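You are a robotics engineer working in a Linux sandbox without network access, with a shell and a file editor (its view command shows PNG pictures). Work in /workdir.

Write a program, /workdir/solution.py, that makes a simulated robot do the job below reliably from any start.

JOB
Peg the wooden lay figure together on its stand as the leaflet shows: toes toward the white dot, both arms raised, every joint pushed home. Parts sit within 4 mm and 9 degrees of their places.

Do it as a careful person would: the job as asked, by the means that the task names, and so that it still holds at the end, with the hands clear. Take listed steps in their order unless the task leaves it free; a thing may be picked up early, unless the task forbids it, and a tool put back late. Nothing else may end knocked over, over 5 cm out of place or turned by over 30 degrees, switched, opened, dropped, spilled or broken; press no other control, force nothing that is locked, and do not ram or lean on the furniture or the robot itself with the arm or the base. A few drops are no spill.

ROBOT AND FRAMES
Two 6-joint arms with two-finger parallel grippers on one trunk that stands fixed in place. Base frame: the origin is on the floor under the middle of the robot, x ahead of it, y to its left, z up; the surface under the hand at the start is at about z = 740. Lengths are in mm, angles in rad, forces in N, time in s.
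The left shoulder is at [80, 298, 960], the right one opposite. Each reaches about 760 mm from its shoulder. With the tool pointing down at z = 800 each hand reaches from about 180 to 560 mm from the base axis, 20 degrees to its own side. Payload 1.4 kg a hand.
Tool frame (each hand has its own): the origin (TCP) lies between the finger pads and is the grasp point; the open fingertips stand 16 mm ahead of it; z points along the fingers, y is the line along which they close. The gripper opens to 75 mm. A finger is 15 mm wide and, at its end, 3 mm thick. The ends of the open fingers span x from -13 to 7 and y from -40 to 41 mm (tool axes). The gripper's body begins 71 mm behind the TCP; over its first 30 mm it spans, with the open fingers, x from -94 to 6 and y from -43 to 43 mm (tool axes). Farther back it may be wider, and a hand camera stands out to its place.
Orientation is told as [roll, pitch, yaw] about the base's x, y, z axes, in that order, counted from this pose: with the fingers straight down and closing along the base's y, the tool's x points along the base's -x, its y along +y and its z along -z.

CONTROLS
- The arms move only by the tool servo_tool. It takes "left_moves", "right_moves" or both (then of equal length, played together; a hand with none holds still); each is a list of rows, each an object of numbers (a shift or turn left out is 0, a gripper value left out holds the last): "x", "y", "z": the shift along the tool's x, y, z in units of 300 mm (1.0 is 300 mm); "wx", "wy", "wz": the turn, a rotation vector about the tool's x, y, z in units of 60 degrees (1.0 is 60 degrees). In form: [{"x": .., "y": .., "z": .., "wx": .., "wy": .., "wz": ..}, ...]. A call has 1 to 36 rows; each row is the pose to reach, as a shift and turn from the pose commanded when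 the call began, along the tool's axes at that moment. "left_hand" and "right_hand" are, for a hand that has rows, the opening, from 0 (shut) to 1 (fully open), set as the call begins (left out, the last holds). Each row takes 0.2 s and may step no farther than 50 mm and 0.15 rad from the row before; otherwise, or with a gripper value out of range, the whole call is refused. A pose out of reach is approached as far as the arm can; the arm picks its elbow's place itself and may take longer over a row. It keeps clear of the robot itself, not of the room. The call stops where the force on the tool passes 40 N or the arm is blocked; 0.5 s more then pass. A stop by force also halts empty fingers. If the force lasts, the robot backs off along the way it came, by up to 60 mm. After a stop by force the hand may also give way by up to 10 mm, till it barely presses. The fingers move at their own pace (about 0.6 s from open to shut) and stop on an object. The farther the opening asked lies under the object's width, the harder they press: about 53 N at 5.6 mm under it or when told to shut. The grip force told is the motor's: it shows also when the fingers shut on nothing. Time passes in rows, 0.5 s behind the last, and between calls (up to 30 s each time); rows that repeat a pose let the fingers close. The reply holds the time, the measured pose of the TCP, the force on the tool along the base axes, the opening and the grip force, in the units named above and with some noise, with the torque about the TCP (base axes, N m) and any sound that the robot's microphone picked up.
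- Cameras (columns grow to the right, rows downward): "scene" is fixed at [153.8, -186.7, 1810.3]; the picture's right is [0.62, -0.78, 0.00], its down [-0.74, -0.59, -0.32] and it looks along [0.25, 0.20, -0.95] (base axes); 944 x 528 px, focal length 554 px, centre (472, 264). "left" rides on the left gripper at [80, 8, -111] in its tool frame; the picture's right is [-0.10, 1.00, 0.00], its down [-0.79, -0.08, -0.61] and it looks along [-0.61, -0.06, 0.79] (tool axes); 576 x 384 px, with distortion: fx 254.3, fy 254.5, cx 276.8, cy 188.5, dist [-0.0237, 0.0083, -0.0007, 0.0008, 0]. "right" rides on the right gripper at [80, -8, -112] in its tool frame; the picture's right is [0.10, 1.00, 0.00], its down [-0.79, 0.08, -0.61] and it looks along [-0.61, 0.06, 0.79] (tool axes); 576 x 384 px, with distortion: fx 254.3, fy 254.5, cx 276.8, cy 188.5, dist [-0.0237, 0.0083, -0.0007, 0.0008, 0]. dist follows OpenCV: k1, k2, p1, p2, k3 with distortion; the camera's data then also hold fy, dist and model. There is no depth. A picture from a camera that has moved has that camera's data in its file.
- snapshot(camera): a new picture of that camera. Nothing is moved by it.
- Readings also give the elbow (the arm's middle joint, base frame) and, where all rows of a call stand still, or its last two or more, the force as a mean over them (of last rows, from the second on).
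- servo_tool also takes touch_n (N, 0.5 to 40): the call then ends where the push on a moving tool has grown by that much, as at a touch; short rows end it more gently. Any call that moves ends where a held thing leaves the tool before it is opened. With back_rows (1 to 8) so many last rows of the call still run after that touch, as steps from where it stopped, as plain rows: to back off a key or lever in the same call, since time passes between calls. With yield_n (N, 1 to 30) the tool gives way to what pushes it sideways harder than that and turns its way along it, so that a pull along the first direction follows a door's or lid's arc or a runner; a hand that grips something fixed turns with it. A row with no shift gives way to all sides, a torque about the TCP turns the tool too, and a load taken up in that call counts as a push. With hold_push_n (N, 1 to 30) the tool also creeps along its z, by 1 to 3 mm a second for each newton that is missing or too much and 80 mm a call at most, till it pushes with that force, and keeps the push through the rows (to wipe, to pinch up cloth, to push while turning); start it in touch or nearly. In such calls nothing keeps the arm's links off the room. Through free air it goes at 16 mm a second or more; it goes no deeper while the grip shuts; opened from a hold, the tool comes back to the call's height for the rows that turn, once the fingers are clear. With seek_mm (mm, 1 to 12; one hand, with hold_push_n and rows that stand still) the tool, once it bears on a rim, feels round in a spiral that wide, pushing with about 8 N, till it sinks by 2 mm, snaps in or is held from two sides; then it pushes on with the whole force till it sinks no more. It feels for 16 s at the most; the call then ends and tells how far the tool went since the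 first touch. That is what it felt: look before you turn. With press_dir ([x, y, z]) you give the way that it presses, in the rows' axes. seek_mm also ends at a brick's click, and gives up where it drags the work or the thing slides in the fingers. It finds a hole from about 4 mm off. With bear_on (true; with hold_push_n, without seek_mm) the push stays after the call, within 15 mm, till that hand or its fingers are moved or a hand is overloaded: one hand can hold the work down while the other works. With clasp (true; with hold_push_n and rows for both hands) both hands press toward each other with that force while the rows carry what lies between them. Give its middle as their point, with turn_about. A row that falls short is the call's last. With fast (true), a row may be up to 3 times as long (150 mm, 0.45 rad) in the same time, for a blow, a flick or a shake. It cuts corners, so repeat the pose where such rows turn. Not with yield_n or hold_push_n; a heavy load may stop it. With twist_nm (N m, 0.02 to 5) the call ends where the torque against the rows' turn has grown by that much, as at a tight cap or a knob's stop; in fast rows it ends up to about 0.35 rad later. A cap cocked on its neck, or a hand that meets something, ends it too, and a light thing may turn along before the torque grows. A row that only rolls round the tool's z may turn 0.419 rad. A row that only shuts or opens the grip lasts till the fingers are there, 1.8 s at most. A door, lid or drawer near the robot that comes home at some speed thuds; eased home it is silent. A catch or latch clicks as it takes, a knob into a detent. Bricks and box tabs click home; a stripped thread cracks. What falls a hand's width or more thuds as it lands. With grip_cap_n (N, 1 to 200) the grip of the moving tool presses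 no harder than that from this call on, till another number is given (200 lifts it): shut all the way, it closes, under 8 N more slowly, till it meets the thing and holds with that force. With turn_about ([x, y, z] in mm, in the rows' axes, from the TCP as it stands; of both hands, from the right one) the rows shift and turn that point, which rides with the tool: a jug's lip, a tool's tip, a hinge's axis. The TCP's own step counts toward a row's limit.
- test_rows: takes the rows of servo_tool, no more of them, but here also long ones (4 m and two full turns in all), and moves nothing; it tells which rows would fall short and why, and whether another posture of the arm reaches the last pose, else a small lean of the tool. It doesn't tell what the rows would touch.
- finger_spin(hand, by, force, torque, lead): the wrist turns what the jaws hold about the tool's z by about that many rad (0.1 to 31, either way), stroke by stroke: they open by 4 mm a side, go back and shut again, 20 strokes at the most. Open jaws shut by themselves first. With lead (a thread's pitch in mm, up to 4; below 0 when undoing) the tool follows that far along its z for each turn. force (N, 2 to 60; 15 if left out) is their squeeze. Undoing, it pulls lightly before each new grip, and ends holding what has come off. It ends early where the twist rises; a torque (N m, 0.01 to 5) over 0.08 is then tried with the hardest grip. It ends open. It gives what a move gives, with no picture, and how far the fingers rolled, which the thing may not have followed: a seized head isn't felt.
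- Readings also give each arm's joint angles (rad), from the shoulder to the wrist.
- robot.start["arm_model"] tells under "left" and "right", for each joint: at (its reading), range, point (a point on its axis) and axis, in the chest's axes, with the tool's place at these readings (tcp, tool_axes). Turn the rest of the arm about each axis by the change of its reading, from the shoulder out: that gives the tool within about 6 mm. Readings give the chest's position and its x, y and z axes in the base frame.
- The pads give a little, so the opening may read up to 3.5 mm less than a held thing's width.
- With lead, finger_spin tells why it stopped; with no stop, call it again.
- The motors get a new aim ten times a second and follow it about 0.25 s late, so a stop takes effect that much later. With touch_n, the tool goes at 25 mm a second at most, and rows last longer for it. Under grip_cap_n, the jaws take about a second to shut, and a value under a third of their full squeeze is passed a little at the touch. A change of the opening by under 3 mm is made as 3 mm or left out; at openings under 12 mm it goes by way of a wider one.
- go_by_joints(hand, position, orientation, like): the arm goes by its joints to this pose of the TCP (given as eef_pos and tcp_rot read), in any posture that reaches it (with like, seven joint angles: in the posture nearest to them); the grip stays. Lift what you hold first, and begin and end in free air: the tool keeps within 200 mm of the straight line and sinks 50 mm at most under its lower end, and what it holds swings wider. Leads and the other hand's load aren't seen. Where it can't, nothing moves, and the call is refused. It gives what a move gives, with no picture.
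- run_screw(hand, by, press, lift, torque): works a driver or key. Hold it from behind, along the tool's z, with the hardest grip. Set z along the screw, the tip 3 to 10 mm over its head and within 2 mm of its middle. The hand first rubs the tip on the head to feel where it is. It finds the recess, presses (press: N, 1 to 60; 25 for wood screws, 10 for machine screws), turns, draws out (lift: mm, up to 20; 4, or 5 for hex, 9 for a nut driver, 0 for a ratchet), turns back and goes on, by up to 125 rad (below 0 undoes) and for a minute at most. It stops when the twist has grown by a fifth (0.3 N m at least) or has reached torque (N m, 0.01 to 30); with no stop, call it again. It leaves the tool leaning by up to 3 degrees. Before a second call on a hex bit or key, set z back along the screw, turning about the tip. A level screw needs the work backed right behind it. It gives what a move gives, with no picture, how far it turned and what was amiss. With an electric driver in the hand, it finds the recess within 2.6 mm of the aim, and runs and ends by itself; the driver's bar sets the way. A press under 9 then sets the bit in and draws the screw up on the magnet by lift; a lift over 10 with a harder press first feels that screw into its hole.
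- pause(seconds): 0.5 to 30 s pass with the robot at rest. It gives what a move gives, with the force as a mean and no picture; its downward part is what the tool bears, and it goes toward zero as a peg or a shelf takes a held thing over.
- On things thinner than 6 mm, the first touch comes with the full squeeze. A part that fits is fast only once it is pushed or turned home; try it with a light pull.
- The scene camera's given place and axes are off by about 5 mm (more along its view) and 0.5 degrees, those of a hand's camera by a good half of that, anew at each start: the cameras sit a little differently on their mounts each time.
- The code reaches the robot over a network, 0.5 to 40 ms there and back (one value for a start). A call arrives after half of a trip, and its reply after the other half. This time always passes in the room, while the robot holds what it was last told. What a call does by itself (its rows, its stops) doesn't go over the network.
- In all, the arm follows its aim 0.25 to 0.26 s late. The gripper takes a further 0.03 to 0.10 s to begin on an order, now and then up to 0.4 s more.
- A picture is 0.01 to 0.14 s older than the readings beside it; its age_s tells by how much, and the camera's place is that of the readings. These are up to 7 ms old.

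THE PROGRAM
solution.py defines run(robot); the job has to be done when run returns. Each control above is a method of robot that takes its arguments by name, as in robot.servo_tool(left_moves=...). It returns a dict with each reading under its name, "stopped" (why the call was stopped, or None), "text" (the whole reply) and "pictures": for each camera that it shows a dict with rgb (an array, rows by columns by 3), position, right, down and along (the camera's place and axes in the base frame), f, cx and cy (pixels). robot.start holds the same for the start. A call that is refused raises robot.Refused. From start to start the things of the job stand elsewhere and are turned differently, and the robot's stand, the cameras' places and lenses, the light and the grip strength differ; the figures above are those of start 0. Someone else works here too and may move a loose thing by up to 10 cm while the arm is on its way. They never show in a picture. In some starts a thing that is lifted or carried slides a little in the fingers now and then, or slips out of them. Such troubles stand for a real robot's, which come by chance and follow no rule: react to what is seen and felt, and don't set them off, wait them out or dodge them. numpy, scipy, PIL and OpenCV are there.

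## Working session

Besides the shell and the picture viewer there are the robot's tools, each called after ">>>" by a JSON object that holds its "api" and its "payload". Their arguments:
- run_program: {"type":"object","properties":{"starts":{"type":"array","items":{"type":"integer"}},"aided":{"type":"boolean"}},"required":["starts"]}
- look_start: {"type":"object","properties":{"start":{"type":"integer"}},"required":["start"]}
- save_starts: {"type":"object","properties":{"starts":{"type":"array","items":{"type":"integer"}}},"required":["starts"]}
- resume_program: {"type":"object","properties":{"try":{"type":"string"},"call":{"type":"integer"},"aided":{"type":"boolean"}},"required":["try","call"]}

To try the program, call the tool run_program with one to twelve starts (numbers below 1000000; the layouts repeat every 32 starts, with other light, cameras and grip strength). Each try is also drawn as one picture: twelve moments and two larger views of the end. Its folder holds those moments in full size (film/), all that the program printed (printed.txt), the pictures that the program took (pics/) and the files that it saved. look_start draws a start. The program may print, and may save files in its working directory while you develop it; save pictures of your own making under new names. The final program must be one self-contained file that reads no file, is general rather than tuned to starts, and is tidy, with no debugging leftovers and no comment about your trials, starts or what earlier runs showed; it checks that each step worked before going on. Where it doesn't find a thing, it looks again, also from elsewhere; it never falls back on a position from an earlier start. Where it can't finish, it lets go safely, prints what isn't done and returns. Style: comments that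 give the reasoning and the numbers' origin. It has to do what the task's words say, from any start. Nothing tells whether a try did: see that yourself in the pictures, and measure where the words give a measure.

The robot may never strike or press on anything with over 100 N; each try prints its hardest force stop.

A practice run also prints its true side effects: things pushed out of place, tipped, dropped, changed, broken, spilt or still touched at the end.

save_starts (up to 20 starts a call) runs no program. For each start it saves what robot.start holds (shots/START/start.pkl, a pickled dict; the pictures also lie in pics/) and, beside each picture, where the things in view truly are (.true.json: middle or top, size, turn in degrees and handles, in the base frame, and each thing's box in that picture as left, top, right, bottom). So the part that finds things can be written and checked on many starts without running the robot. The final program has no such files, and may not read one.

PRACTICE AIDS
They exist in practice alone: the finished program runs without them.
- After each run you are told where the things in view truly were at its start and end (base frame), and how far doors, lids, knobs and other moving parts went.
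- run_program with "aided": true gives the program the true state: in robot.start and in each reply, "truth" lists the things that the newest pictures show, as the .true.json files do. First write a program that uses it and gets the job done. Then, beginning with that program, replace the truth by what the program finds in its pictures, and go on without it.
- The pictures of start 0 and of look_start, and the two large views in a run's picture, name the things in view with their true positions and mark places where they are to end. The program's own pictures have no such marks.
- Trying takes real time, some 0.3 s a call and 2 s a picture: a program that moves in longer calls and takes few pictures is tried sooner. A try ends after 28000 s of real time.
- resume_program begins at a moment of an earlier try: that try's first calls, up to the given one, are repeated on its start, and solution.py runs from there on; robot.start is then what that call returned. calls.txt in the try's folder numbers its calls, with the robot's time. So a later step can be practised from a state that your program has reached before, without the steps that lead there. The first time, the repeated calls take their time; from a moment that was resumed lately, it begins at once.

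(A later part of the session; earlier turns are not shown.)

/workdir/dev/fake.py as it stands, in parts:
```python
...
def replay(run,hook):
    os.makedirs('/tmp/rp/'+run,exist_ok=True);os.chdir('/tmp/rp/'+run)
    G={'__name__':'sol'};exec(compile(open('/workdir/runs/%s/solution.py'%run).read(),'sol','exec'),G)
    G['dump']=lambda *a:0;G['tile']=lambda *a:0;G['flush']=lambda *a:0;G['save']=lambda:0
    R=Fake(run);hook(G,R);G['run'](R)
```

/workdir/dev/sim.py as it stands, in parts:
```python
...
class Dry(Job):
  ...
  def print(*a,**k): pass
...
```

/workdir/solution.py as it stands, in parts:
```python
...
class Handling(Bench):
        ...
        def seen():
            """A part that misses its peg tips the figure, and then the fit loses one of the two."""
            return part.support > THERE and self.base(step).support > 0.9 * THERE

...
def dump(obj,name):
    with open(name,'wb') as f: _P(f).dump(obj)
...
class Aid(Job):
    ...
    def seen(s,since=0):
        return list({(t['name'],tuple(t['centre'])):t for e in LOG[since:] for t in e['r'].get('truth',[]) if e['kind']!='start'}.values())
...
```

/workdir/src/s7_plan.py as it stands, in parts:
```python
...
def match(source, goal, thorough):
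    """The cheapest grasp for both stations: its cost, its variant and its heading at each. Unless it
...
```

```bash
cd /workdir; for s in 39 45 40; do echo == $s; grep -n -A400 "FORCED LAY" runs/032_start$s/out.txt | grep -v "^[0-9]*-     e " | awk '/PICK arm/{f=1} f' | cut -c1-210 | head -42; done
```

```text
== 39
283-PICK arm right [-137. -345.   13.] pitch 52 w 22/42 cost 5.3 call 792 t 1201
284-   sight [-1.5  0.1  1.1 -0.9  0.4 -0.3] drift [ 0.1 -0.  -0.  -0.   0.  -0. ] 0.88 108
285-   sight [ 1.1 -0.  -0.2  0.1 -0.4  0.1] drift [ 0.1 -0.   0.   0.   0.  -0. ] 0.83 113
286-   truth arm(-137 -345 15 y131 t0)
287-   hold change [-0.5 -2.1  0.5  0.3 -0.1  1.4] 0.83
288-   truth arm(-136 -344 47 y132 t0)
289-   width 20.8 hold [ 1.5  0.  -1.2  0.8 -0.4  1.5] 0.83
290-TROUBLE the arm has left the right hand call 803 t 1225 [-237.  414.  244.] [-164.  -83.  177.]
291-AUDIT call 818 t 1259 unseated [] loose 5
292-   truth foot(-14 19 36 y-90 t0) foot(-14 -19 36 y-90 t0) shin(0 19 78 y61 t0) shin(0 -19 78 y-22 t0) thig(0 19 142 y156 t0) thig(0 -19 142 y-172 t0) pelv(0 0 193 y-90 t0) wais(0 0 222 y-179 t0) tors(0 0 26
293-STOCK 4 views; wanted ['arm'] lost [] found 1 arm(-138 -29 t3 s0.80) call 828 t 1282
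294-   truth arm(-139 -25 8 y-168 t111) arm(-160 362 15 y-24 t0)
295-PICK arm left [-138.  -30.   14.] pitch 52 w 22/42 cost 4.1 call 828 t 1282
296-   sight [ 0.5 -0.1  1.3 -0.3 -0.6  0.3] drift [-0.7 -0.3 -0.2  0.1 -0.2  0.2] 0.69 100
297-   sight [-0.3 -0.2 -0.4 -2.3 -0.2  0.2] drift [-0.7 -0.4 -0.3  0.1 -0.2  0.2] 0.65 100
298-   truth arm(-139 -25 8 y-168 t111)
299-   hold change [ 0.7 -1.2  0.2 -3.5 -0.1  1.2] 0.58
300-   truth arm(-139 -24 40 y-167 t111)
301-   width 20.0 hold [ 0.9 -0.3 -0.2 -3.1  0.1  1.5] 0.58
302-   SEAT 12 call 838 t 1305
329-   truth foot(-14 19 36 y-90 t0) foot(-14 -19 36 y-90 t0) shin(0 -19 78 y-23 t0) shin(-1 -19 78 y-23 t1) stan(0 0 93 y-90 t0) thig(1 19 142 y155 t0) thig(-1 -20 142 y-173 t1) pelv(1 -1 193 y-95 t1) pelv(-1 
330-TROUBLE the arm does not find its peg call 928 t 1399 [  2.  43. 308.] [-103.   29.  293.]
331-   hold change [ 0.3  0.2  0.7 -0.2  0.6 -0.1] 0.52
332-   truth arm(13 58 317 y89 t112)
333-   put down at [-167.   67.   -0.] call 930 t 1401
334-   hold change [ 3.  -2.8 -2.1  1.3 -2.5  4.1] 0.56
335-   truth arm(-178 96 42 y119 t112)
336-   sight [ 1.3  5.5  2.3 -9.4  2.5 -5.4] drift [ 0.1  0.7 -0.1 -0.1  0.  -0. ] 0.70 102
337-   truth arm(-180 90 8 y115 t111)
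338-AUDIT call 952 t 1444 unseated [] loose 6 6:[ 0.2  0.1 -0.8  1.1 -0.4 -4.9] s0.90 8:[  0.2  -0.1   0.8   0.3  -0.2 -13.9] s0.89
339-   truth foot(-14 19 36 y-90 t0) foot(-14 -19 36 y-90 t0) shin(0 19 78 y60 t0) shin(-1 -19 78 y-23 t1) thig(1 19 142 y155 t0) thig(-1 -20 142 y-173 t1) pelv(-1 0 193 y-95 t0) wais(-1 0 222 y170 t0) tors(-1 
340-PICK arm left [-160.  362.   15.] pitch 60 w 6/26 cost 9.7 call 952 t 1444
341-   sight [-0.1 -0.2 -0.1  0.5  0.   0.4] drift [-0. -0.  0. -0. -0. -0.] 0.95 126
342-   sight [-0.2  0.1  0.2 -1.2  0.   0.5] drift [ 0. -0.  0.  0.  0. -0.] 0.90 137
343-   truth arm(-160 362 15 y-24 t0)
344-   hold change [-0.7  0.3  0.7 -1.  -0.1 -1.3] 0.94
345-   truth arm(-160 363 48 y-23 t0)
346-   width 4.7 hold [-0.4 -0.4  0.8 -1.  -0.1 -1.2] 0.94
347-   SEAT 11 call 960 t 1462
371-   truth foot(-14 19 36 y-90 t0) foot(-14 -19 36 y-90 t0) shin(0 -19 78 y-22 t0) thig(1 20 142 y157 t0) thig(0 -19 142 y-172 t0) thig(0 19 142 y157 t0) pelv(1 0 193 y-92 t1) pelv(0 0 193 y-92 t0) wais(1 0 2
372-TROUBLE the arm does not find its peg call 1043 t 1556 [-11. -83. 317.] [-131. -167.  310.]
373-   hold change [ 0.   0.1  0.  -0.1  0.   0. ] 0.95
== 45
217-PICK arm right [ -81. -129.   14.] pitch 52 w 22/42 cost 5.5 call 457 t 672
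218-   sight [ 0.7 -0.2 -0.1  0.7 -0.8 -0.1] drift [-0.5 -1.  -0.2  0.1 -0.1 -0.1] 0.93 102
219-   sight [-0.5  0.   0.3  0.3  0.5  0.2] drift [-0.5 -1.  -0.2  0.1 -0.1 -0.1] 0.78 106
220-   truth arm(-81 -129 15 y-131 t0)
221-   hold change [ 0.4 -0.6 -0.7 -1.6 -0.8  0. ] 0.89
222-   truth arm(-81 -128 49 y-131 t0)
223-   width 20.5 hold [ 0.9 -0.2 -1.3 -1.7 -0.6 -0.3] 0.89
224-   SEAT 11 call 465 t 685
225-   truth arm(-12 -109 8 y-135 t111) foot(-14 -19 36 y-90 t0) foot(-14 19 36 y-90 t0) shin(0 19 78 y127 t0) shin(0 -19 78 y-114 t0) thig(1 -19 142 y-124 t0) pelv(1 0 193 y91 t0) wais(1 0 222 y90 t0) tors(0 -
226-TROUBLE the arm has left the right hand call 468 t 693 [-260.  363.  253.] [-40. -76. 135.]
227-AUDIT call 482 t 718 unseated [] loose 5
228-   truth arm(-12 -109 8 y-135 t111) foot(-14 -19 36 y-90 t0) foot(-14 19 36 y-90 t0) shin(0 19 78 y127 t0) shin(0 -19 78 y-114 t0) thig(1 -19 142 y-124 t0) thig(0 19 142 y121 t0) pelv(1 0 193 y91 t0) wais(1
229-STOCK 4 views; wanted ['arm'] lost [] found 1 arm(-15 -105 t3 s0.77) call 492 t 742
230-   truth arm(135 270 4 y-36 t0) arm(-12 -109 8 y-135 t111)
231-PICK arm right [ -15. -105.   15.] pitch 52 w 6/26 cost 7.6 call 492 t 742
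232-   sight [-0.1 -0.3  0.  -1.6 -0.7  0.1] drift [ 0.4  0.  -0.1  0.   0.  -0.1] 0.76 86
233-   sight [ 1.3  1.  -0.5  1.4 -0.1  0. ] drift [ 0.3  0.2 -0.1 -0.   0.  -0.1] 0.73 95
234-   truth arm(-12 -109 8 y-135 t111)
235-TROUBLE the fingers closed to 0.0 mm on the arm, not to 6 call 500 t 759 [-259.  364.  253.] [ -67. -127.   83.]
236-AUDIT call 515 t 788 unseated [] loose 5
237-   truth arm(-11 -109 8 y-136 t111) foot(-14 -19 36 y-90 t0) foot(-14 19 36 y-90 t0) shin(0 19 78 y127 t0) shin(0 -19 78 y-114 t0) thig(1 -19 142 y-124 t0) thig(0 19 142 y121 t0) pelv(1 0 193 y91 t0) wais(1
238-STOCK 4 views; wanted ['arm'] lost [] found 1 arm(-11 -108 t112 s0.89) call 531 t 826
239-   truth arm(135 270 4 y-36 t0) arm(-11 -109 8 y-136 t111)
240-PICK arm left [135. 270.   2.] pitch 52 w 6/26 cost 9.4 call 531 t 826
241-   sight [-1.8  1.5  0.9 -0.6  1.   1. ] drift [ 0.2 -0.2 -0.   0.   0.   0. ] 0.72 131
242-   sight [-0.1 -0.8  0.7 -0.5  1.   2.1] drift [ 0.3 -0.   0.1  0.   0.   0. ] 0.64 145
243-   truth arm(135 270 4 y-36 t0)
244-   hold change [-1.1  0.3 -0.   1.  -1.2 -2.7] 0.95
245-   truth arm(134 270 34 y-35 t1)
246-   width 4.2 hold [-1.3  0.2 -0.3  0.9 -1.  -2.9] 0.95
247-   SEAT 11 call 539 t 841
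258-   truth arm(-11 -109 8 y-136 t111) foot(-14 -19 36 y-90 t0) foot(-14 19 36 y-90 t0) shin(0 19 78 y127 t0) shin(0 -19 78 y-114 t0) thig(1 -19 142 y-124 t0) thig(0 19 142 y121 t0) pelv(1 0 193 y91 t0) wais(0
259-PICK arm right [ -11. -109.    8.] pitch -131 w 18/38 ROUGH cost 49.3 call 572 t 870
260-   sight [ 0.6 -0.5 -0.  -0.5  0.1 -0.3] drift [-0.6  0.5  0.1 -0.  -0.1 -0.1] 0.91 92
261-   sight [ 0.9  1.2 -1.8  0.9  0.1 -0.6] drift [-0.7  0.4  0.1 -0.  -0.1 -0.1] 0.71 89
262-   truth arm(-11 -109 8 y-136 t111)
263-   hold change [-1.6 -1.1  1.6 -1.3  1.2  0.6] 0.89
264-   truth arm(-11 -110 40 y-137 t113)
265-   width 16.3 hold [-0.9 -0.7  0.3 -1.7  1.2  0.4] 0.89
266-   hand over; pitch 75 call 580 t 885
267-TROUBLE the arm has left the right hand call 582 t 892 [-24. -70. 353.] [ -42. -130.   85.]
268-AUDIT call 597 t 920 unseated [] loose 4
== 40
263-PICK arm left [-166.  285.   14.] pitch 60 w 6/26 cost 7.7 call 563 t 807
264-   sight [ 0.9 -0.2  0.   1.2 -0.7 -0.3] drift [ 0.  0.  0. -0.  0.  0.] 0.96 129
265-   sight [-0.8  0.5 -0.1 -1.1  0.1 -0.1] drift [-0. -0. -0.  0. -0. -0.] 0.94 134
266-   truth arm(-166 285 15 y-34 t0)
267-   hold change [ 0.4 -0.2  0.2 -0.8 -0.  -0.1] 0.95
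268-   truth arm(-167 285 49 y-34 t0)
269-   width 4.7 hold [-0.6 -1.   0.2 -1.1  0.2  0.2] 0.95
270-   SEAT 11 call 571 t 818
276-   truth fore(52 101 28 y158 t0) foot(-14 19 36 y-90 t0) foot(-14 -19 36 y-90 t0) shin(0 19 78 y24 t0) shin(0 -19 78 y4 t0) thig(0 -19 142 y54 t0) thig(0 19 142 y31 t0) pelv(0 0 193 y91 t0) wais(0 0 222 y90
277-PICK arm left [  8. 174.  15.] pitch 52 w 6/26 cost 8.3 call 588 t 836
278-   sight [ 0.6 -0.6 -0.3 -1.2  0.3 -0.2] drift [-0. -0. -0.  0. -0. -0.] 0.64 82
279-   sight [-0.5 -0.5  0.6  0.5  0.2  1.1] drift [ 0.1 -0.1 -0.   0.   0.   0. ] 0.60 81
280-   truth arm(8 169 8 y-170 t111)
281-TROUBLE the fingers closed to 0.0 mm on the arm, not to 6 call 596 t 848 [-45. 147.  83.] [-107. -176.  310.]
282-AUDIT call 611 t 876 unseated [] loose 4
283-   truth fore(52 101 28 y158 t0) foot(-14 19 36 y-90 t0) foot(-14 -19 36 y-90 t0) shin(0 19 78 y24 t0) shin(0 -19 78 y4 t0) thig(0 -19 142 y54 t0) thig(0 19 142 y31 t0) pelv(0 0 193 y91 t0) wais(0 0 222 y90
284-STOCK 4 views; wanted ['arm'] lost [] found 1 arm(7 173 t1 s0.72) call 619 t 893
285-   truth arm(8 169 8 y-170 t111)
286-PICK arm left [  8. 174.  15.] pitch 52 w 6/26 cost 7.7 call 619 t 893
287-   sight [ -0.3  -0.1   1.5 -11.6   3.3  -8.5] drift [-0.1 -0.3 -0.3  0.  -0.  -0.1] 0.58 113
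288-   not taken [ -0.3  -0.1   1.5 -11.6   3.3  -8.5] 0.58 113
289-PICK arm left [  8. 173.  15.] pitch 45 w 6/26 cost 8.3 call 621 t 898
290-   sight [ 0.2 -0.1 -0.  -0.7 -2.   2.8] drift [ 0.3 -0.7  0.9  0.1  0.  -0.1] 0.50 120
291-   not taken [ 0.2 -0.1 -0.  -0.7 -2.   2.8] 0.50 120
292-STOCK 4 views; wanted ['arm'] lost [] found 1 arm(7 173 t3 s0.80) call 632 t 919
293-   truth arm(8 169 8 y-170 t111) arm(-1 -58 281 y-90 t1)
294-PICK arm left [  7. 174.  15.] pitch 15 w 22/42 cost 14.0 call 632 t 919
295-   sight [-0.   0.5  0.1 -0.2 -0.9 -0.6] drift [ 1.1 -1.5 -0.4  0.1  0.1  0.2] 0.73 118
296-   sight [ 0.5  1.1 -0.1  0.3  0.8 -0.1] drift [ 1.1 -1.4 -0.3  0.1  0.   0.2] 0.70 140
297-   truth arm(8 169 8 y-170 t111)
298-   hold change [-1.9  1.4  0.5  1.5  2.  -1. ] 0.67
299-   truth arm(6 169 39 y-170 t112)
300-   width 20.5 hold [-0.8  1.1  1.6  1.5  1.9 -0.9] 0.67
301-   hand over; pitch 105 call 642 t 944
302-     o [165.9 117.7 117.6  17.5  -7.7  -5.3] 0.71
303-     o [ 0.5 -0.  -0.2  0.3 -0.4  0.3] 0.76
304-   sight [ 0.4 -0.1  0.1  2.5 -0.4  0. ] drift [-0.7 -0.7 -0.8 -0.2  0.1  0. ] 0.90 125
305-   truth arm(-148 36 150 y-178 t95)
306-TROUBLE the fingers closed to 0.0 mm on the arm, not to 6 call 655 t 963 [-124.   47.  161.] [-156.  -16.  174.]
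307-   hold change [-0.2  0.4  0.5 -0.1  2.3 -0.3] 0.63
308-   truth arm(-147 36 149 y-177 t95)
309-   put down at [-154.  -90.    0.] call 656 t 963
```

```bash
cd /workdir; for s in 34 39 46 45 40 47; do echo == $s; grep -E "^(PICK|TROUBLE|FORCED|LAY|STOCK|END|   put down|   hand over|   width)" runs/032_start$s/out.txt | awk '/^PICK/{p=$0;n=0} /ROUGH/{print;n=1;next} /^PICK/{next} /^   /{if(n)print;else w=$0;next} /^(TROUBLE|FORCED)/{if(!n){print p;print w};n=1} {print}' | cut -c1-125 | head -38; done
```

```text
== 34
STOCK 23 views; wanted 17 lost [] found 17 arm(137 119 t0 s0.76) tors(151 331 t85 s0.76) hand(-106 402 t100 s0.84) wais(120 7
PICK foot left [  -0. -242.   16.] pitch 52 w 6/26 cost 11.3 call 71 t 143

TROUBLE the fingers closed to 0.0 mm on the foot, not to 6 call 81 t 173 [ -22. -216.   90.] [-311. -473.  252.]
STOCK 4 views; wanted ['foot'] lost [] found 1 foot(2 -239 t1 s0.88) call 93 t 201
STOCK 4 views; wanted ['foot'] lost [] found 1 foot(-52 -259 t1 s0.97) call 104 t 234
PICK waist ball left [120.   8.   6.] pitch 52 w 6/26 cost 7.9 call 440 t 639
   width 65.8 hold [-0.2  1.5 -1.   0.2  0.8 -4.7] 0.79
TROUBLE the fingers closed to 6.9 mm on the waist ball, not to 6 call 449 t 653 [96. 30. 72.] [ -53. -113.  213.]
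STOCK 4 views; wanted ['waist ball'] lost [] found 1 wais(121 8 t1 s0.77) call 472 t 697
PICK torso left [152. 331.   8.] pitch 135 w 70/75 ROUGH cost 33.3 call 515 t 752
TROUBLE the left arm stopped in row 4 (left hand): the held thing left the tool; the commanded pose is now the measured one c
   put down at [-209.   73.   31.] call 527 t 774
END verdict [2.3 2.1] []
END 17 call 887 t 1232 cpu 200 MB 488
== 39
STOCK 22 views; wanted 17 lost [] found 17 shin(65 -105 t0 s0.77) call 43 t 49
PICK foot right [  4. 174.  16.] pitch 52 w 6/26 cost 11.8 call 43 t 49
   width 4.7 hold [ 0.1 -0.1 -0.7 -0.5  2.7 -1.8] 0.40
FORCED LAY 25 [-174. -154.   37.]
TROUBLE the foot has left the right hand call 56 t 101 [-236.  412.  244.] [-181. -143.   64.]
STOCK 4 views; wanted ['foot'] lost [] found 1 foot(-178 -181 t95 s0.90) call 77 t 155
STOCK 4 views; wanted ['foot'] lost [] found 1 foot(-186 -189 t0 s0.91) call 166 t 318
PICK torso left [-78. 214.  35.] pitch 60 w 40/60 cost 2.7 call 403 t 615
   width 38.7 hold [-4.   0.  -0.2  0.2  2.9 -0.2] 0.83
FORCED LAY 50 [-19. 235.  69.]
TROUBLE the torso has left the left hand call 416 t 637 [-21. 250.  86.] [-34.   2. 293.]
STOCK 4 views; wanted ['torso'] lost [] found 1 tors(54 186 t86 s0.68) call 447 t 700
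PICK torso left [ 60. 184.  26.] pitch 98 w 6/26 cost 7.5 call 449 t 706
   width 38.7 hold [-4.   0.  -0.2  0.2  2.9 -0.2] 0.83
TROUBLE the fingers closed to 0.0 mm on the torso, not to 6 call 457 t 715 [ 64. 164.  95.] [-253. -376.  251.]
STOCK 4 views; wanted ['torso'] lost [] found 1 tors(60 185 t91 s0.82) call 488 t 779
PICK torso left [ 60. 185.  17.] pitch 105 w 6/26 cost 13.5 call 488 t 779
   width 38.7 hold [-4.   0.  -0.2  0.2  2.9 -0.2] 0.83
TROUBLE the left arm does not reach call 492 t 788 [ 82. 166.  38.] [-254. -376.  252.]
STOCK 4 views; wanted ['torso'] lost [] found 0 call 509 t 825
STOCK 18 views; wanted ['torso'] lost [] found 0 call 553 t 893
STOCK 18 views; wanted 9 lost [] found 8 fore(135 239 t0 s0.80) call 598 t 969
TROUBLE not to be found: torso call 598 t 969 [ 44. 255. 137.] [-138. -234.  150.]
STOCK 18 views; wanted ['torso'] lost [] found 1 tors(50 187 t86 s0.65) call 643 t 1040
PICK arm right [-137. -345.   13.] pitch 52 w 22/42 cost 5.3 call 792 t 1201
   width 20.8 hold [ 1.5  0.  -1.2  0.8 -0.4  1.5] 0.83
TROUBLE the arm has left the right hand call 803 t 1225 [-237.  414.  244.] [-164.  -83.  177.]
STOCK 4 views; wanted ['arm'] lost [] found 1 arm(-138 -29 t3 s0.80) call 828 t 1282
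PICK arm left [-138.  -30.   14.] pitch 52 w 22/42 cost 4.1 call 828 t 1282
   width 20.0 hold [ 0.9 -0.3 -0.2 -3.1  0.1  1.5] 0.58
TROUBLE the arm does not find its peg call 928 t 1399 [  2.  43. 308.] [-103.   29.  293.]
   put down at [-167.   67.   -0.] call 930 t 1401
PICK arm left [-160.  362.   15.] pitch 60 w 6/26 cost 9.7 call 952 t 1444
   width 4.7 hold [-0.4 -0.4  0.8 -1.  -0.1 -1.2] 0.94
TROUBLE the arm does not find its peg call 1043 t 1556 [-11. -83. 317.] [-131. -167.  310.]
   put down at [-118.  263.   -0.] call 1045 t 1557
PICK arm right [-186.   89.   16.] pitch 52 w 6/26 cost 10.0 call 1102 t 1646
   width 20.5 hold [-2.5  1.1 -0.4  0.5  1.4 -2.1] 0.88
== 46
STOCK 23 views; wanted 17 lost [] found 17 foot(-6 359 t1 s0.79) hand(123 311 t3 s0.73) thig(140 223 t88 s0.76) call 51 t 87
STOCK 4 views; wanted ['thigh'] lost [] found 1 thig(134 223 t86 s0.59) call 267 t 371
STOCK 4 views; wanted ['thigh'] lost [] found 1 thig(139 224 t87 s0.78) call 283 t 404
STOCK 4 views; wanted ['torso'] lost [] found 1 tors(-178 -194 t1 s0.90) call 409 t 581
PICK arm right [-110. -325.   14.] pitch 52 w 6/26 cost 7.9 call 491 t 681
   width 4.6 hold [ 0.2  1.2  1.  -0.5  0.2 -1.1] 0.88
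FORCED LAY 80 [ -64. -318.   85.]
TROUBLE the arm has left the right hand call 505 t 707 [-32.  81. 352.] [ -78. -333.  108.]
STOCK 4 views; wanted ['arm'] lost [] found 1 arm(-50 -280 t0 s0.89) call 530 t 763
PICK hand right [-144.  -27.   17.] pitch 52 w 22/42 cost 4.0 call 645 t 890
   width 20.2 hold [-0.2 -0.4 -0.1 -1.4 -0.2 -0.8] 0.87
TROUBLE the hand does not show in its place call 680 t 924 [-73.  20. 375.] [-26. -93. 398.]
END verdict [1.9 3. ] []
END 17 call 763 t 1072 cpu 159 MB 412
== 45
STOCK 23 views; wanted 17 lost [] found 17 foot(68 120 t1 s0.74) call 51 t 98
PICK foot right [  -5. -362.   16.] pitch 60 w 6/26 cost 11.7 call 51 t 98
   width 4.5 hold [ 0.  -0.8  1.3 -0.6  0.8  1.1] 0.92
FORCED LAY 80 [-64. 206.  90.]
TROUBLE the foot has left the right hand call 65 t 136 [-258.  364.  252.] [-64. 186. 112.]
STOCK 4 views; wanted ['foot'] lost [] found 1 foot(-33 216 t1 s0.95) call 77 t 165
PICK arm right [ -81. -129.   14.] pitch 52 w 22/42 cost 5.5 call 457 t 672
   width 20.5 hold [ 0.9 -0.2 -1.3 -1.7 -0.6 -0.3] 0.89
TROUBLE the arm has left the right hand call 468 t 693 [-260.  363.  253.] [-40. -76. 135.]
STOCK 4 views; wanted ['arm'] lost [] found 1 arm(-15 -105 t3 s0.77) call 492 t 742
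PICK arm right [ -15. -105.   15.] pitch 52 w 6/26 cost 7.6 call 492 t 742
   width 20.5 hold [ 0.9 -0.2 -1.3 -1.7 -0.6 -0.3] 0.89
TROUBLE the fingers closed to 0.0 mm on the arm, not to 6 call 500 t 759 [-259.  364.  253.] [ -67. -127.   83.]
STOCK 4 views; wanted ['arm'] lost [] found 1 arm(-11 -108 t112 s0.89) call 531 t 826
PICK arm right [ -11. -109.    8.] pitch -131 w 18/38 ROUGH cost 49.3 call 572 t 870
   width 16.3 hold [-0.9 -0.7  0.3 -1.7  1.2  0.4] 0.89
   hand over; pitch 75 call 580 t 885
TROUBLE the arm has left the right hand call 582 t 892 [-24. -70. 353.] [ -42. -130.   85.]
STOCK 4 views; wanted ['arm'] lost [] found 1 arm(2 -103 t2 s0.77) call 605 t 935
PICK arm right [   2. -104.   15.] pitch 0 w 6/26 cost 6.5 call 605 t 935
   width 4.2 hold [-1.3  0.2 -0.3  0.9 -1.  -2.9] 0.95
TROUBLE the fingers closed to 0.0 mm on the arm, not to 6 call 614 t 972 [-260.  364.  252.] [ -23. -115.   93.]
STOCK 4 views; wanted ['arm'] lost [] found 1 arm(1 -104 t3 s0.81) call 637 t 1023
LAY
STOCK 4 views; wanted ['arm'] lost [] found 1 arm(-149 21 t3 s0.83) call 660 t 1089
STOCK 4 views; wanted ['arm'] lost [] found 1 arm(-149 21 t3 s0.80) call 672 t 1122
PICK arm right [-149.   22.   15.] pitch 7 w 22/42 cost 9.9 call 672 t 1122
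   width 18.2 20.8 hold [  2.1 -10.3   0.5   8.    8.2  12.5] 0.44
TROUBLE the arm does not find its peg call 797 t 1264 [  2.  92. 303.] [-66. -32. 310.]
LAY
STOCK 4 views; wanted ['arm'] lost [] found 1 arm(-165 -21 t5 s0.77) call 833 t 1343
PICK arm right [-12. -58. 280.] pitch 68 w 18/38 cost 1.1 call 833 t 1343
   width 16.0 hold [ 0.6  1.4 -0.3  0.5 -1.7  0.7] 0.87
TROUBLE the arm and its peg do not both show call 865 t 1389 [-51.  54. 311.] [-10. -61. 296.]
LAY
STOCK 4 views; wanted ['torso', 'neck', 'head', 'arm'] lost [] found 1 tors(-119 166 t0 s0.66) call 931 t 1547
STOCK 4 views; wanted ['neck', 'head', 'arm'] lost [] found 0 call 960 t 1616
STOCK 4 views; wanted ['neck', 'head', 'arm'] lost [] found 0 call 988 t 1682
== 40
STOCK 22 views; wanted 17 lost [] found 17 tors(132 260 t1 s0.77) shin(116 107 t1 s0.78) call 43 t 51
LAY
STOCK 4 views; wanted ['torso'] lost [] found 1 tors(-224 127 t55 s0.87) call 419 t 625
PICK arm left [-138. -300.   14.] pitch 52 w 6/26 cost 7.6 call 538 t 751
   width 4.7 hold [-0.3  2.2 -2.6 -1.3 -0.3  1.1] 0.90
FORCED LAY 80 [-47. 230.  82.]
TROUBLE the arm has left the left hand call 554 t 785 [-52. 245. 109.] [-301. -473.  252.]
STOCK 4 views; wanted ['arm'] lost [] found 1 arm(7 174 t2 s0.80) call 563 t 807
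PICK arm left [  8. 174.  15.] pitch 52 w 6/26 cost 8.3 call 588 t 836
   width 4.7 hold [-0.6 -1.   0.2 -1.1  0.2  0.2] 0.95
TROUBLE the fingers closed to 0.0 mm on the arm, not to 6 call 596 t 848 [-45. 147.  83.] [-107. -176.  310.]
STOCK 4 views; wanted ['arm'] lost [] found 1 arm(7 173 t1 s0.72) call 619 t 893
STOCK 4 views; wanted ['arm'] lost [] found 1 arm(7 173 t3 s0.80) call 632 t 919
PICK arm left [  7. 174.  15.] pitch 15 w 22/42 cost 14.0 call 632 t 919
   hand over; pitch 105 call 642 t 944
TROUBLE the fingers closed to 0.0 mm on the arm, not to 6 call 655 t 963 [-124.   47.  161.] [-156.  -16.  174.]
   put down at [-154.  -90.    0.] call 656 t 963
PICK arm left [-181.   90.   15.] pitch 52 w 21/41 cost 7.3 call 694 t 1051
   width 18.7 hold [ 1.6 -0.9 -1.1 -0.3 -1.   1.3] 0.52
TROUBLE the left arm does not reach call 712 t 1078 [ -7.  96. 306.] [-70. -30. 311.]
LAY
STOCK 4 views; wanted ['arm'] lost [] found 1 arm(-177 -107 t2 s0.81) call 728 t 1113
PICK arm left [-178. -108.   15.] pitch 45 w 6/26 cost 8.8 call 728 t 1113
   width 18.7 hold [ 1.6 -0.9 -1.1 -0.3 -1.   1.3] 0.52
TROUBLE the fingers closed to 0.0 mm on the arm, not to 6 call 738 t 1135 [-211.  -92.   86.] [-298. -472.  253.]
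STOCK 4 views; wanted ['arm'] lost [] found 1 arm(-177 -108 t1 s0.76) call 749 t 1158
PICK arm left [-178. -108.   15.] pitch 45 w 6/26 cost 9.7 call 749 t 1158
   width 18.7 hold [ 1.6 -0.9 -1.1 -0.3 -1.   1.3] 0.52
TROUBLE the fingers closed to 0.0 mm on the arm, not to 6 call 757 t 1172 [-215.  -72.   83.] [-300. -472.  251.]
STOCK 4 views; wanted ['arm'] lost [] found 1 arm(-177 -107 t3 s0.78) call 768 t 1198
PICK arm right [-178. -107.   15.] pitch 30 w 22/42 cost 11.0 call 768 t 1198
   hand over; pitch 90 call 777 t 1213
TROUBLE the fingers closed to 28.1 mm on the arm, not to 21 call 791 t 1229 [-147. -106.  207.] [-128. -215.  150.]
   put down at [-203.   77.   -0.] call 792 t 1229
PICK arm left [-181.   96.   15.] pitch 52 w 6/26 cost 7.6 call 814 t 1276
   hand over; pitch 90 call 777 t 1213
TROUBLE the fingers closed to 0.0 mm on the arm, not to 6 call 822 t 1286 [-173.  126.   83.] [-300. -472.  251.]
STOCK 4 views; wanted ['arm'] lost [] found 1 arm(-182 91 t3 s0.81) call 833 t 1313
== 47
STOCK 23 views; wanted 17 lost [] found 17 arm(134 293 t1 s0.75) foot(131 177 t2 s0.66) call 57 t 108
PICK foot left [132. 178.   5.] pitch 52 w 6/26 cost 14.1 call 90 t 157
   width 4.6 hold [-0.4 -0.1  1.5  0.4 -1.3 -3.9] 0.87
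TROUBLE the fingers closed to 15.0 mm on the foot, not to 6 call 98 t 180 [127. 205.  69.] [  8. -56. 101.]
STOCK 4 views; wanted ['foot'] lost [] found 1 foot(130 177 t2 s0.71) call 122 t 230
PICK pelvis right [-217.   18.   23.] pitch 52 w 36/56 cost 2.6 call 331 t 499
   width 35.2 hold [ 3.8  0.9 -0.4  0.6 -1.9  2.4] 0.85
TROUBLE the right arm does not reach call 366 t 550 [-93.   0. 222.] [ -1. -11. 210.]
   put down at [-180.   -0.   -0.] call 368 t 552
PICK waist ball left [ -99. -167.   17.] pitch 52 w 6/26 cost 7.6 call 407 t 606
   width 35.2 hold [-1.1 -0.1  1.  -0.  -0.2  1. ] 0.83
TROUBLE the fingers closed to 6.9 mm on the waist ball, not to 6 call 416 t 623 [-114. -139.   88.] [-247. -469.  246.]
STOCK 4 views; wanted ['waist ball'] lost [] found 1 wais(-98 -167 t0 s0.90) call 434 t 660
PICK hand right [-106. -150.   18.] pitch 52 w 22/42 cost 3.1 call 805 t 1103
   width 20.5 hold [-0.3  0.7  0.2  0.5  0.1 -0.4] 0.90
TROUBLE the hand does not show in its place call 834 t 1135 [-62.  30. 374.] [-28. -91. 402.]
END verdict [2.4 3.1] []
END 17 call 909 t 1269 cpu 212 MB 489
```

```bash
cd /workdir; cat > /tmp/t.py <<'EOF'
import glob,re,collections
C=collections.defaultdict(lambda:[0,0]);R=[]
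for f in sorted(glob.glob('/workdir/runs/0[23][0-9]_start*/out.txt')):
    run=f.split('/')[3]
    if run<'020': continue
    cur=None;forced=False;n=0;sl=[]
    for l in open(f):
        m=re.match(r'PICK (.*?) (left|right) \[.*\] pitch (-?\d+) w (\d+)/',l)
        if m: cur=(m[1],int(m[4]));pitch=m[3];forced=False;hold='';ph='travel'
        if l.startswith('   width') and cur and not hold: C[cur][0]+=1;n+=1;hold=l.strip()
        if l.startswith('FORCED'): forced=True
        if l.startswith('     e') or l.startswith('     o'): ph='late'
        if l.startswith('TROUBLE') and 'has left' in l and not forced and cur: C[cur][1]+=1;sl.append('%s w%d p%s %s'%(*cur,pitch,ph))
    if n>5: print(run,n,sl)
print({k:v for k,v in sorted(C.items())})
EOF
python3 /tmp/t.py; ls runs/032_start39 | head -100 | tr '\n' ' '
```

```text
029_start2 10 ['torso w70 p135 travel']
030_start0 22 ['head w33 p52 travel']
030_start1 19 []
030_start10 22 ['arm w6 p52 travel']
030_start4 17 ['hand w21 p52 late']
030_start5 24 ['forearm w14 p52 travel']
030_start6 21 ['thigh w26 p105 travel']
031_start11 10 []
031_start12 26 []
031_start14 13 ['torso w70 p-45 travel']
031_start3 23 []
031_start7 92 []
031_start9 9 []
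032_start34 19 []
032_start39 25 ['arm w22 p52 travel']
032_start40 22 []
032_start45 21 ['arm w22 p52 travel', 'arm w18 p-131 travel']
032_start46 21 []
032_start47 21 []
{('arm', 6): [20, 1], ('arm', 18): [4, 1], ('arm', 21): [4, 0], ('arm', 22): [22, 2], ('foot', 6): [42, 0], ('foot', 18): [15, 0], ('forearm', 14): [26, 1], ('forearm', 17): [2, 0], ('hand', 13): [2, 0], ('hand', 14): [1, 0], ('hand', 20): [4, 0], ('hand', 21): [8, 1], ('hand', 22): [18, 0], ('head', 33): [17, 1], ('neck', 16): [97, 0], ('pelvis', 36): [8, 0], ('pelvis', 67): [14, 0], ('shin', 19): [20, 0], ('shin', 21): [22, 0], ('thigh', 23): [1, 0], ('thigh', 26): [39, 1], ('torso', 6): [21, 0], ('torso', 40): [8, 0], ('torso', 70): [2, 7], ('waist ball', 6): [19, 0], ('waist ball', 31): [2, 0]}
call0043.pkl call0057.pkl call0077.pkl call0093.pkl call0139.pkl call0156.pkl call0166.pkl call0193.pkl call0228.pkl call0263.pkl call0294.pkl call0340.pkl call0372.pkl call0403.pkl call0417.pkl call0432.pkl call0447.pkl call0449.pkl call0458.pkl call0472.pkl call0488.pkl call0493.pkl call0598.pkl call0643.pkl call0659.pkl call0689.pkl call0736.pkl call0752.pkl call0792.pkl call0803.pkl call0818.pkl call0828.pkl call0930.pkl call0938.pkl call0952.pkl call1045.pkl call1053.pkl call1067.pkl call1102.pkl call1112.pkl call1125.pkl call1134.pkl call1167.pkl call1171.pkl call1184.pkl call1194.pkl call1203.pkl call1216.pkl call1225.pkl call1280.pkl call1285.pkl call1295.pkl call1442.pkl call1447.pkl call1468.pkl call1485.pkl call1518.pkl call1522.pkl call1559.pkl calls.txt d0093.jpg d0156.jpg d0659.jpg d0752.jpg d0938.jpg d1053.jpg d1165.jpg film film.png log.pkl o1159.jpg o1249.jpg out.txt p0051.jpg p0085.jpg p0103.jpg p0149.jpg p0175.jpg p0202.jpg p0237.jpg p0273.jpg p0302.jpg p0350.jpg p0381.jpg p0411.jpg p0449.jpg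 p0457.jpg p0492.jpg p0652.jpg p0667.jpg p0698.jpg p0745.jpg p0760.jpg p0800.jpg p0838.jpg p0960.jpg p1075.jpg p1111.jpg p1143.jpg p1202.jpg 
```

```bash
cd /workdir; cat dev/fake.py dev/t13.py; cat src/s2_view.py; python3 - <<'EOF'
import cv2,numpy as np
fs=['032_start39/p0838','032_start45/p0500','032_start40/p0596','032_start40/p0642']
ims=[cv2.imread('/workdir/runs/%s.jpg'%f) for f in fs];ims=[i[-220:,:660] for i in ims]
cv2.imwrite('/workdir/v/a.png',np.vstack([np.hstack(ims[:2]),np.hstack(ims[2:])]))
EOF
```

```text
# replays a recorded run with its own solution.py; hook(G) may patch it
import os,sys,glob,pickle,json,re
os.environ['OMP_NUM_THREADS']='1';os.environ['OPENBLAS_NUM_THREADS']='1'
import cv2,numpy as np
class Fake:
    class Refused(Exception): pass
    def __init__(s,run):
        s.L=pickle.load(open('/workdir/runs/%s/log.pkl'%run,'rb'));s.start=s.L[0]['r'];s.k=0
        n=sum(e['kind']=='snapshot' for e in s.L);s.F=iter(sorted(glob.glob('/workdir/runs/%s/pics/*.png'%run),key=lambda f:int(f.split('/')[-1].split('_')[0])));
        s.P={}
        for f in s.F: s.P[int(f.split('/')[-1].split('_')[0]),f[:-4].split('_')[-1]]=f
        s.order=sorted(s.P)
    def __getattr__(s,name):
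        def call(**kw):
            s.k+=1;e=s.L[s.k];assert e['kind']==name,(s.k,name,e['kind']);r=dict(e['r'])
            if name=='snapshot':
                f=s.next(kw['camera']);d=json.load(open(f[:-4]+'.json'));d['rgb']=cv2.imread(f)[...,::-1].copy();r['pictures']={kw['camera']:d}
            return r
        return call
    def next(s,cam):
        if 'Q' not in s.__dict__: s.Q=[k for k in s.order if k[0]>0]
        k=s.Q.pop(0);assert k[1]==cam,(k,cam);return s.P[k]
def replay(run,hook):
    os.makedirs('/tmp/rp/'+run,exist_ok=True);os.chdir('/tmp/rp/'+run)
    G={'__name__':'sol'};exec(compile(open('/workdir/runs/%s/solution.py'%run).read(),'sol','exec'),G)
    G['dump']=lambda *a:0;G['tile']=lambda *a:0;G['flush']=lambda *a:0;G['save']=lambda:0
    R=Fake(run);hook(G,R);G['run'](R)
from fake import *
import inspect
def hook(G,R):
    src=open('/workdir/src/s5_fit.py').read();N=dict(G);exec(src,N)
    fit0=G['fit'];norm=G['norm'];shift=G['shift']
    def fit(bodies,views,others=(),reaches=(5,3.5,2.5,1.5,1.5),keep_views=False):
        f=sys._getframe(1)
        if f.f_code.co_name!='observe': return fit0(bodies,views,others,reaches,keep_views)
        l=f.f_locals;T=list(bodies)+list(views);P=[t.pose for t in T];C=[v.cov for v in views];part=bodies[0];S=[]
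        for h,v in l['views'].items():
            d=N['sidestep'](v,l['near'],list(bodies)+list(others));S.append(norm(d));v.pose=shift(*d)@v.pose
            if h is l['holder']: part.pose=shift(*d)@part.pose
        if l['holder']:
            h=l['holder'];v=l['views'][h];way=G['unit'](part.centre-v.pose[:3,3]);d=way*(way@-N['sidestep'](l['views'][h.other],[part],list(bodies)+list(others)));S.append(norm(d));v.pose=shift(*d)@v.pose;part.pose=shift(*d)@part.pose
        fit0(bodies,views,others,reaches,keep_views);tot=lambda:sum(b.support*b.points for b in bodies[1:])/max(1,sum(b.points for b in bodies[1:]));new=(part.support,tot());pn=part.pose
        for t,p in zip(T,P): t.pose=p
        for v,c in zip(views,C): v.cov=c
        fit0(bodies,views,others,reaches,keep_views);old=(part.support,tot());ST.append((old,new))
        if abs(old[0]-new[0])>.07 or abs(old[1]-new[1])>.05: print(R.k,part.shape.name,'arr' if l['arrived'] else '','steps',np.round(S,1),'old %.2f %.2f new %.2f %.2f'%(old+new),(pn-part.pose)[:3,3].round(1),flush=True)
    G['fit']=fit
ST=[]
replay(sys.argv[1],hook);print(len(ST),np.mean(ST,0).round(3));print(open('out.txt').read()[-300:])
# ---------------------------------------------------------------------------------------------
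# Pictures
# ---------------------------------------------------------------------------------------------

def sample(image, uv):
    """The image between its pixels, at an array (n, m, 2) of places."""
    uv = uv.astype(np.float32)
    return cv2.remap(image, uv[..., 0], uv[..., 1], cv2.INTER_LINEAR, borderMode=cv2.BORDER_REPLICATE)


class View:
    """One picture with its lens, the camera's pose in the board frame and that pose's covariance."""

    def __init__(self, picture):
        self.rgb = np.asarray(picture['rgb'])
        self.size = np.array(self.rgb.shape[1::-1])
        self.focal = np.array([picture['f'], picture.get('fy', picture['f'])], float)
        self.centre = np.array([picture['cx'], picture['cy']], float)
        self.dist = np.array(picture.get('dist', np.zeros(5)), float)
        left, _, right = np.linalg.svd(np.c_[picture['right'], picture['down'], picture['along']])
        self.told = shift(*picture['position'])
        self.told[:3, :3] = left @ right
        self.pose, self.cov = self.told, np.eye(6)
        self.hand = self.reading = None
        self.own_jaws, self.other_jaws = [], []
        self.cache = {}

    def local(self, points, pose=None):
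        pose = self.pose if pose is None else pose
        return (np.asarray(points, float) - pose[:3, 3]) @ pose[:3, :3]

    def pixels(self, local):
        flat = local[..., :2] / np.maximum(local[..., 2:], 1.)
        x, y = flat[..., 0], flat[..., 1]
        k1, k2, p1, p2, _ = self.dist
        r2 = np.minimum(x * x + y * y, 3.)
        gain = 1 + k1 * r2 + k2 * r2 * r2
        bent = np.stack([x * gain + 2 * p1 * x * y + p2 * (r2 + 2 * x * x),
                         y * gain + 2 * p2 * x * y + p1 * (r2 + 2 * y * y)], -1)
        return bent * self.focal + self.centre

    def project(self, points, pose=None):
        return self.pixels(self.local(points, pose))

    def inside(self, uv, border=0):
        return ((uv >= border) & (uv <= self.size - 1 - border)).all(-1)

    def shows(self, point, radius=0.):
        """Whether a ball reaches into the picture; below zero, whether a point lies that far inside."""
        local = self.local(point)
        return local[2] > 40 and self.inside(self.pixels(local), -radius * self.focal[0] / local[2])

    def rays(self, uv):
        K = np.array([[self.focal[0], 0, self.centre[0]], [0, self.focal[1], self.centre[1]], [0, 0, 1]])
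        flat = cv2.undistortPoints(np.asarray(uv, float).reshape(-1, 1, 2), K, self.dist).reshape(-1, 2)
        return np.c_[flat, np.ones(len(flat))] @ self.pose[:3, :3].T

    def on_level(self, uv, z):
        """Where the pixels' rays meet the height z; very far away where they don't."""
        rays, eye = self.rays(uv), self.pose[:3, 3]
        return eye + rays * ((z - eye[2]) / np.minimum(rays[:, 2], -1e-3))[:, None]

    def flow(self, local):
        """Pixels (n, 2, 3) by which points move per mm along the camera's axes."""
        J = np.zeros((len(local), 2, 3))
        J[:, 0, 0], J[:, 1, 1] = self.focal
        J[:, :, 2] = -self.focal * local[:, :2] / local[:, 2:]
        return J / local[:, 2, None, None]

    def own_flow(self, local):
        """Pixels (n, 2, 6) by which points move per mm and degree of the camera's own motion."""
        J = self.flow(local)
        return np.concatenate([-J, J @ skew(local) * DEG], -1)

    @property
    def screens(self):
        """The grippers that hide things; the camera's own one moves with it."""
        return [Body(jaws.shape, self.pose @ jaws.pose) for jaws in self.own_jaws] + self.other_jaws

    @property
    def smooth(self):
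        if 'smooth' not in self.cache:
            self.cache['smooth'] = cv2.GaussianBlur(self.rgb.astype(np.float32), (0, 0), 0.7)
        return self.cache['smooth']

    @property
    def warmth(self):
        """Red over blue: about 0.2 on wood, 0 on grey and white, -0.1 on the mat."""
        return warmth(self.smooth)


def warmth(rgb):
    return (rgb[..., 0] - rgb[..., 2]) / (rgb.sum(-1) + 15)
```

View /workdir/v/a.png

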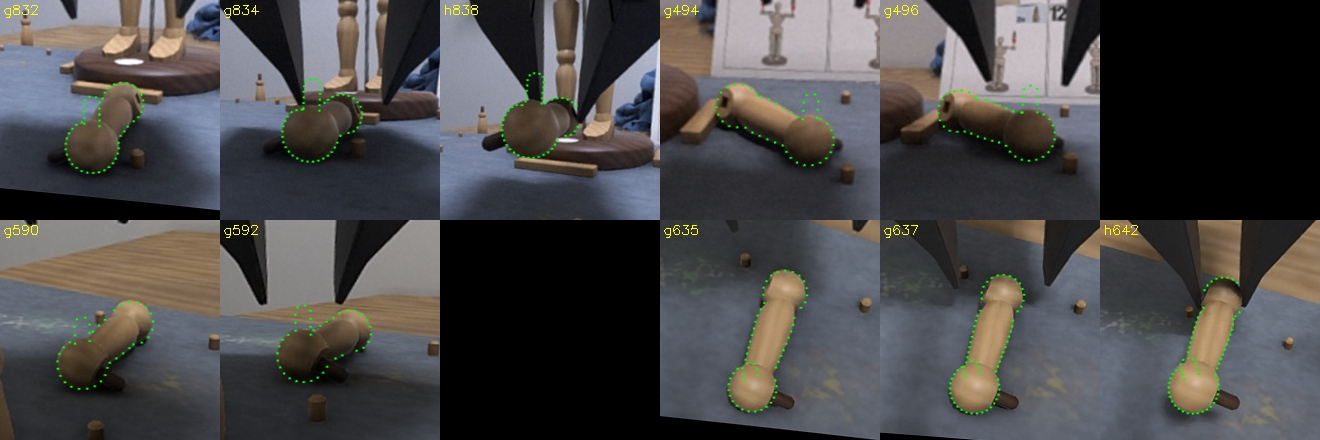

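```bash
cd /workdir/dev; cat > grab.py <<'EOF'
"""replays a run and dumps what take_stock and the close looks saw: /tmp/g/RUN/*.pkl"""
from fake import *
import copy
run=sys.argv[1];os.makedirs('/tmp/g/'+run,exist_ok=True)
def hook(G,R):
    A=G['Aid'];P=G['_P']
    def put(name,o):
        with open('/tmp/g/%s/%s%04d.pkl'%(run,name,R.k),'wb') as f: P(f).dump(o)
    def truth(s,n): return [dict(t,c=np.array(t['centre'])-s.origin) for t in s.seen(n)] if s.origin is not None else []
    def lite(v):
        v=copy.copy(v);v.hand=None;v.evidence=None;return v
    ts=A.take_stock
    def take_stock(s,views):
        if len(views)<30: put('t',dict(views=[lite(v) for v in views],loose=s.loose,figure=s.figure,missing=s.missing,leaflet=s.leaflet,spilt=s.spilt,truth=[dict(t) for t in s.seen(-3*len(views))],origin=s.origin))
        ts(s,views)
    A.take_stock=take_stock
    sp=A.sight_part
    def sight_part(s,h,part,learn):
        sp(s,h,part,learn);put('s',dict(view=lite(s.view),part=part,others=s.loose+s.figure,truth=truth(s,-1)))
    A.sight_part=sight_part
    mh=A.measure_hold
    def measure_hold(s,h,*a):
        mh(s,h,*a);put('h',dict(view=lite(s.view),part=h.held,others=s.figure,truth=truth(s,-1)))
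    A.measure_hold=measure_hold
replay(run,hook);print(open('out.txt').read()[-200:])
EOF
ls ../runs/032_start39/solution.py; df -h /tmp | tail -1; (timeout 570 python3 grab.py 032_start39 > /tmp/g1.txt 2>&1 & (timeout 570 python3 grab.py 032_start40 > /tmp/g2.txt 2>&1); wait); tail -3 /tmp/g1.txt /tmp/g2.txt | cut -c1-200; ls /tmp/g/* | wc -l; (nohup sh -c 'python3 grab.py 032_start45; python3 grab.py 032_start47' > /tmp/g3.txt 2>&1 &) ; (nohup sh -c 'python3 grab.py 032_start34' > /tmp/g4.txt 2>&1 &)
```

```text
../runs/032_start39/solution.py
/dev/vda        252G  7.5G   74G  10% /
159tail: option used in invalid context -- 3
```

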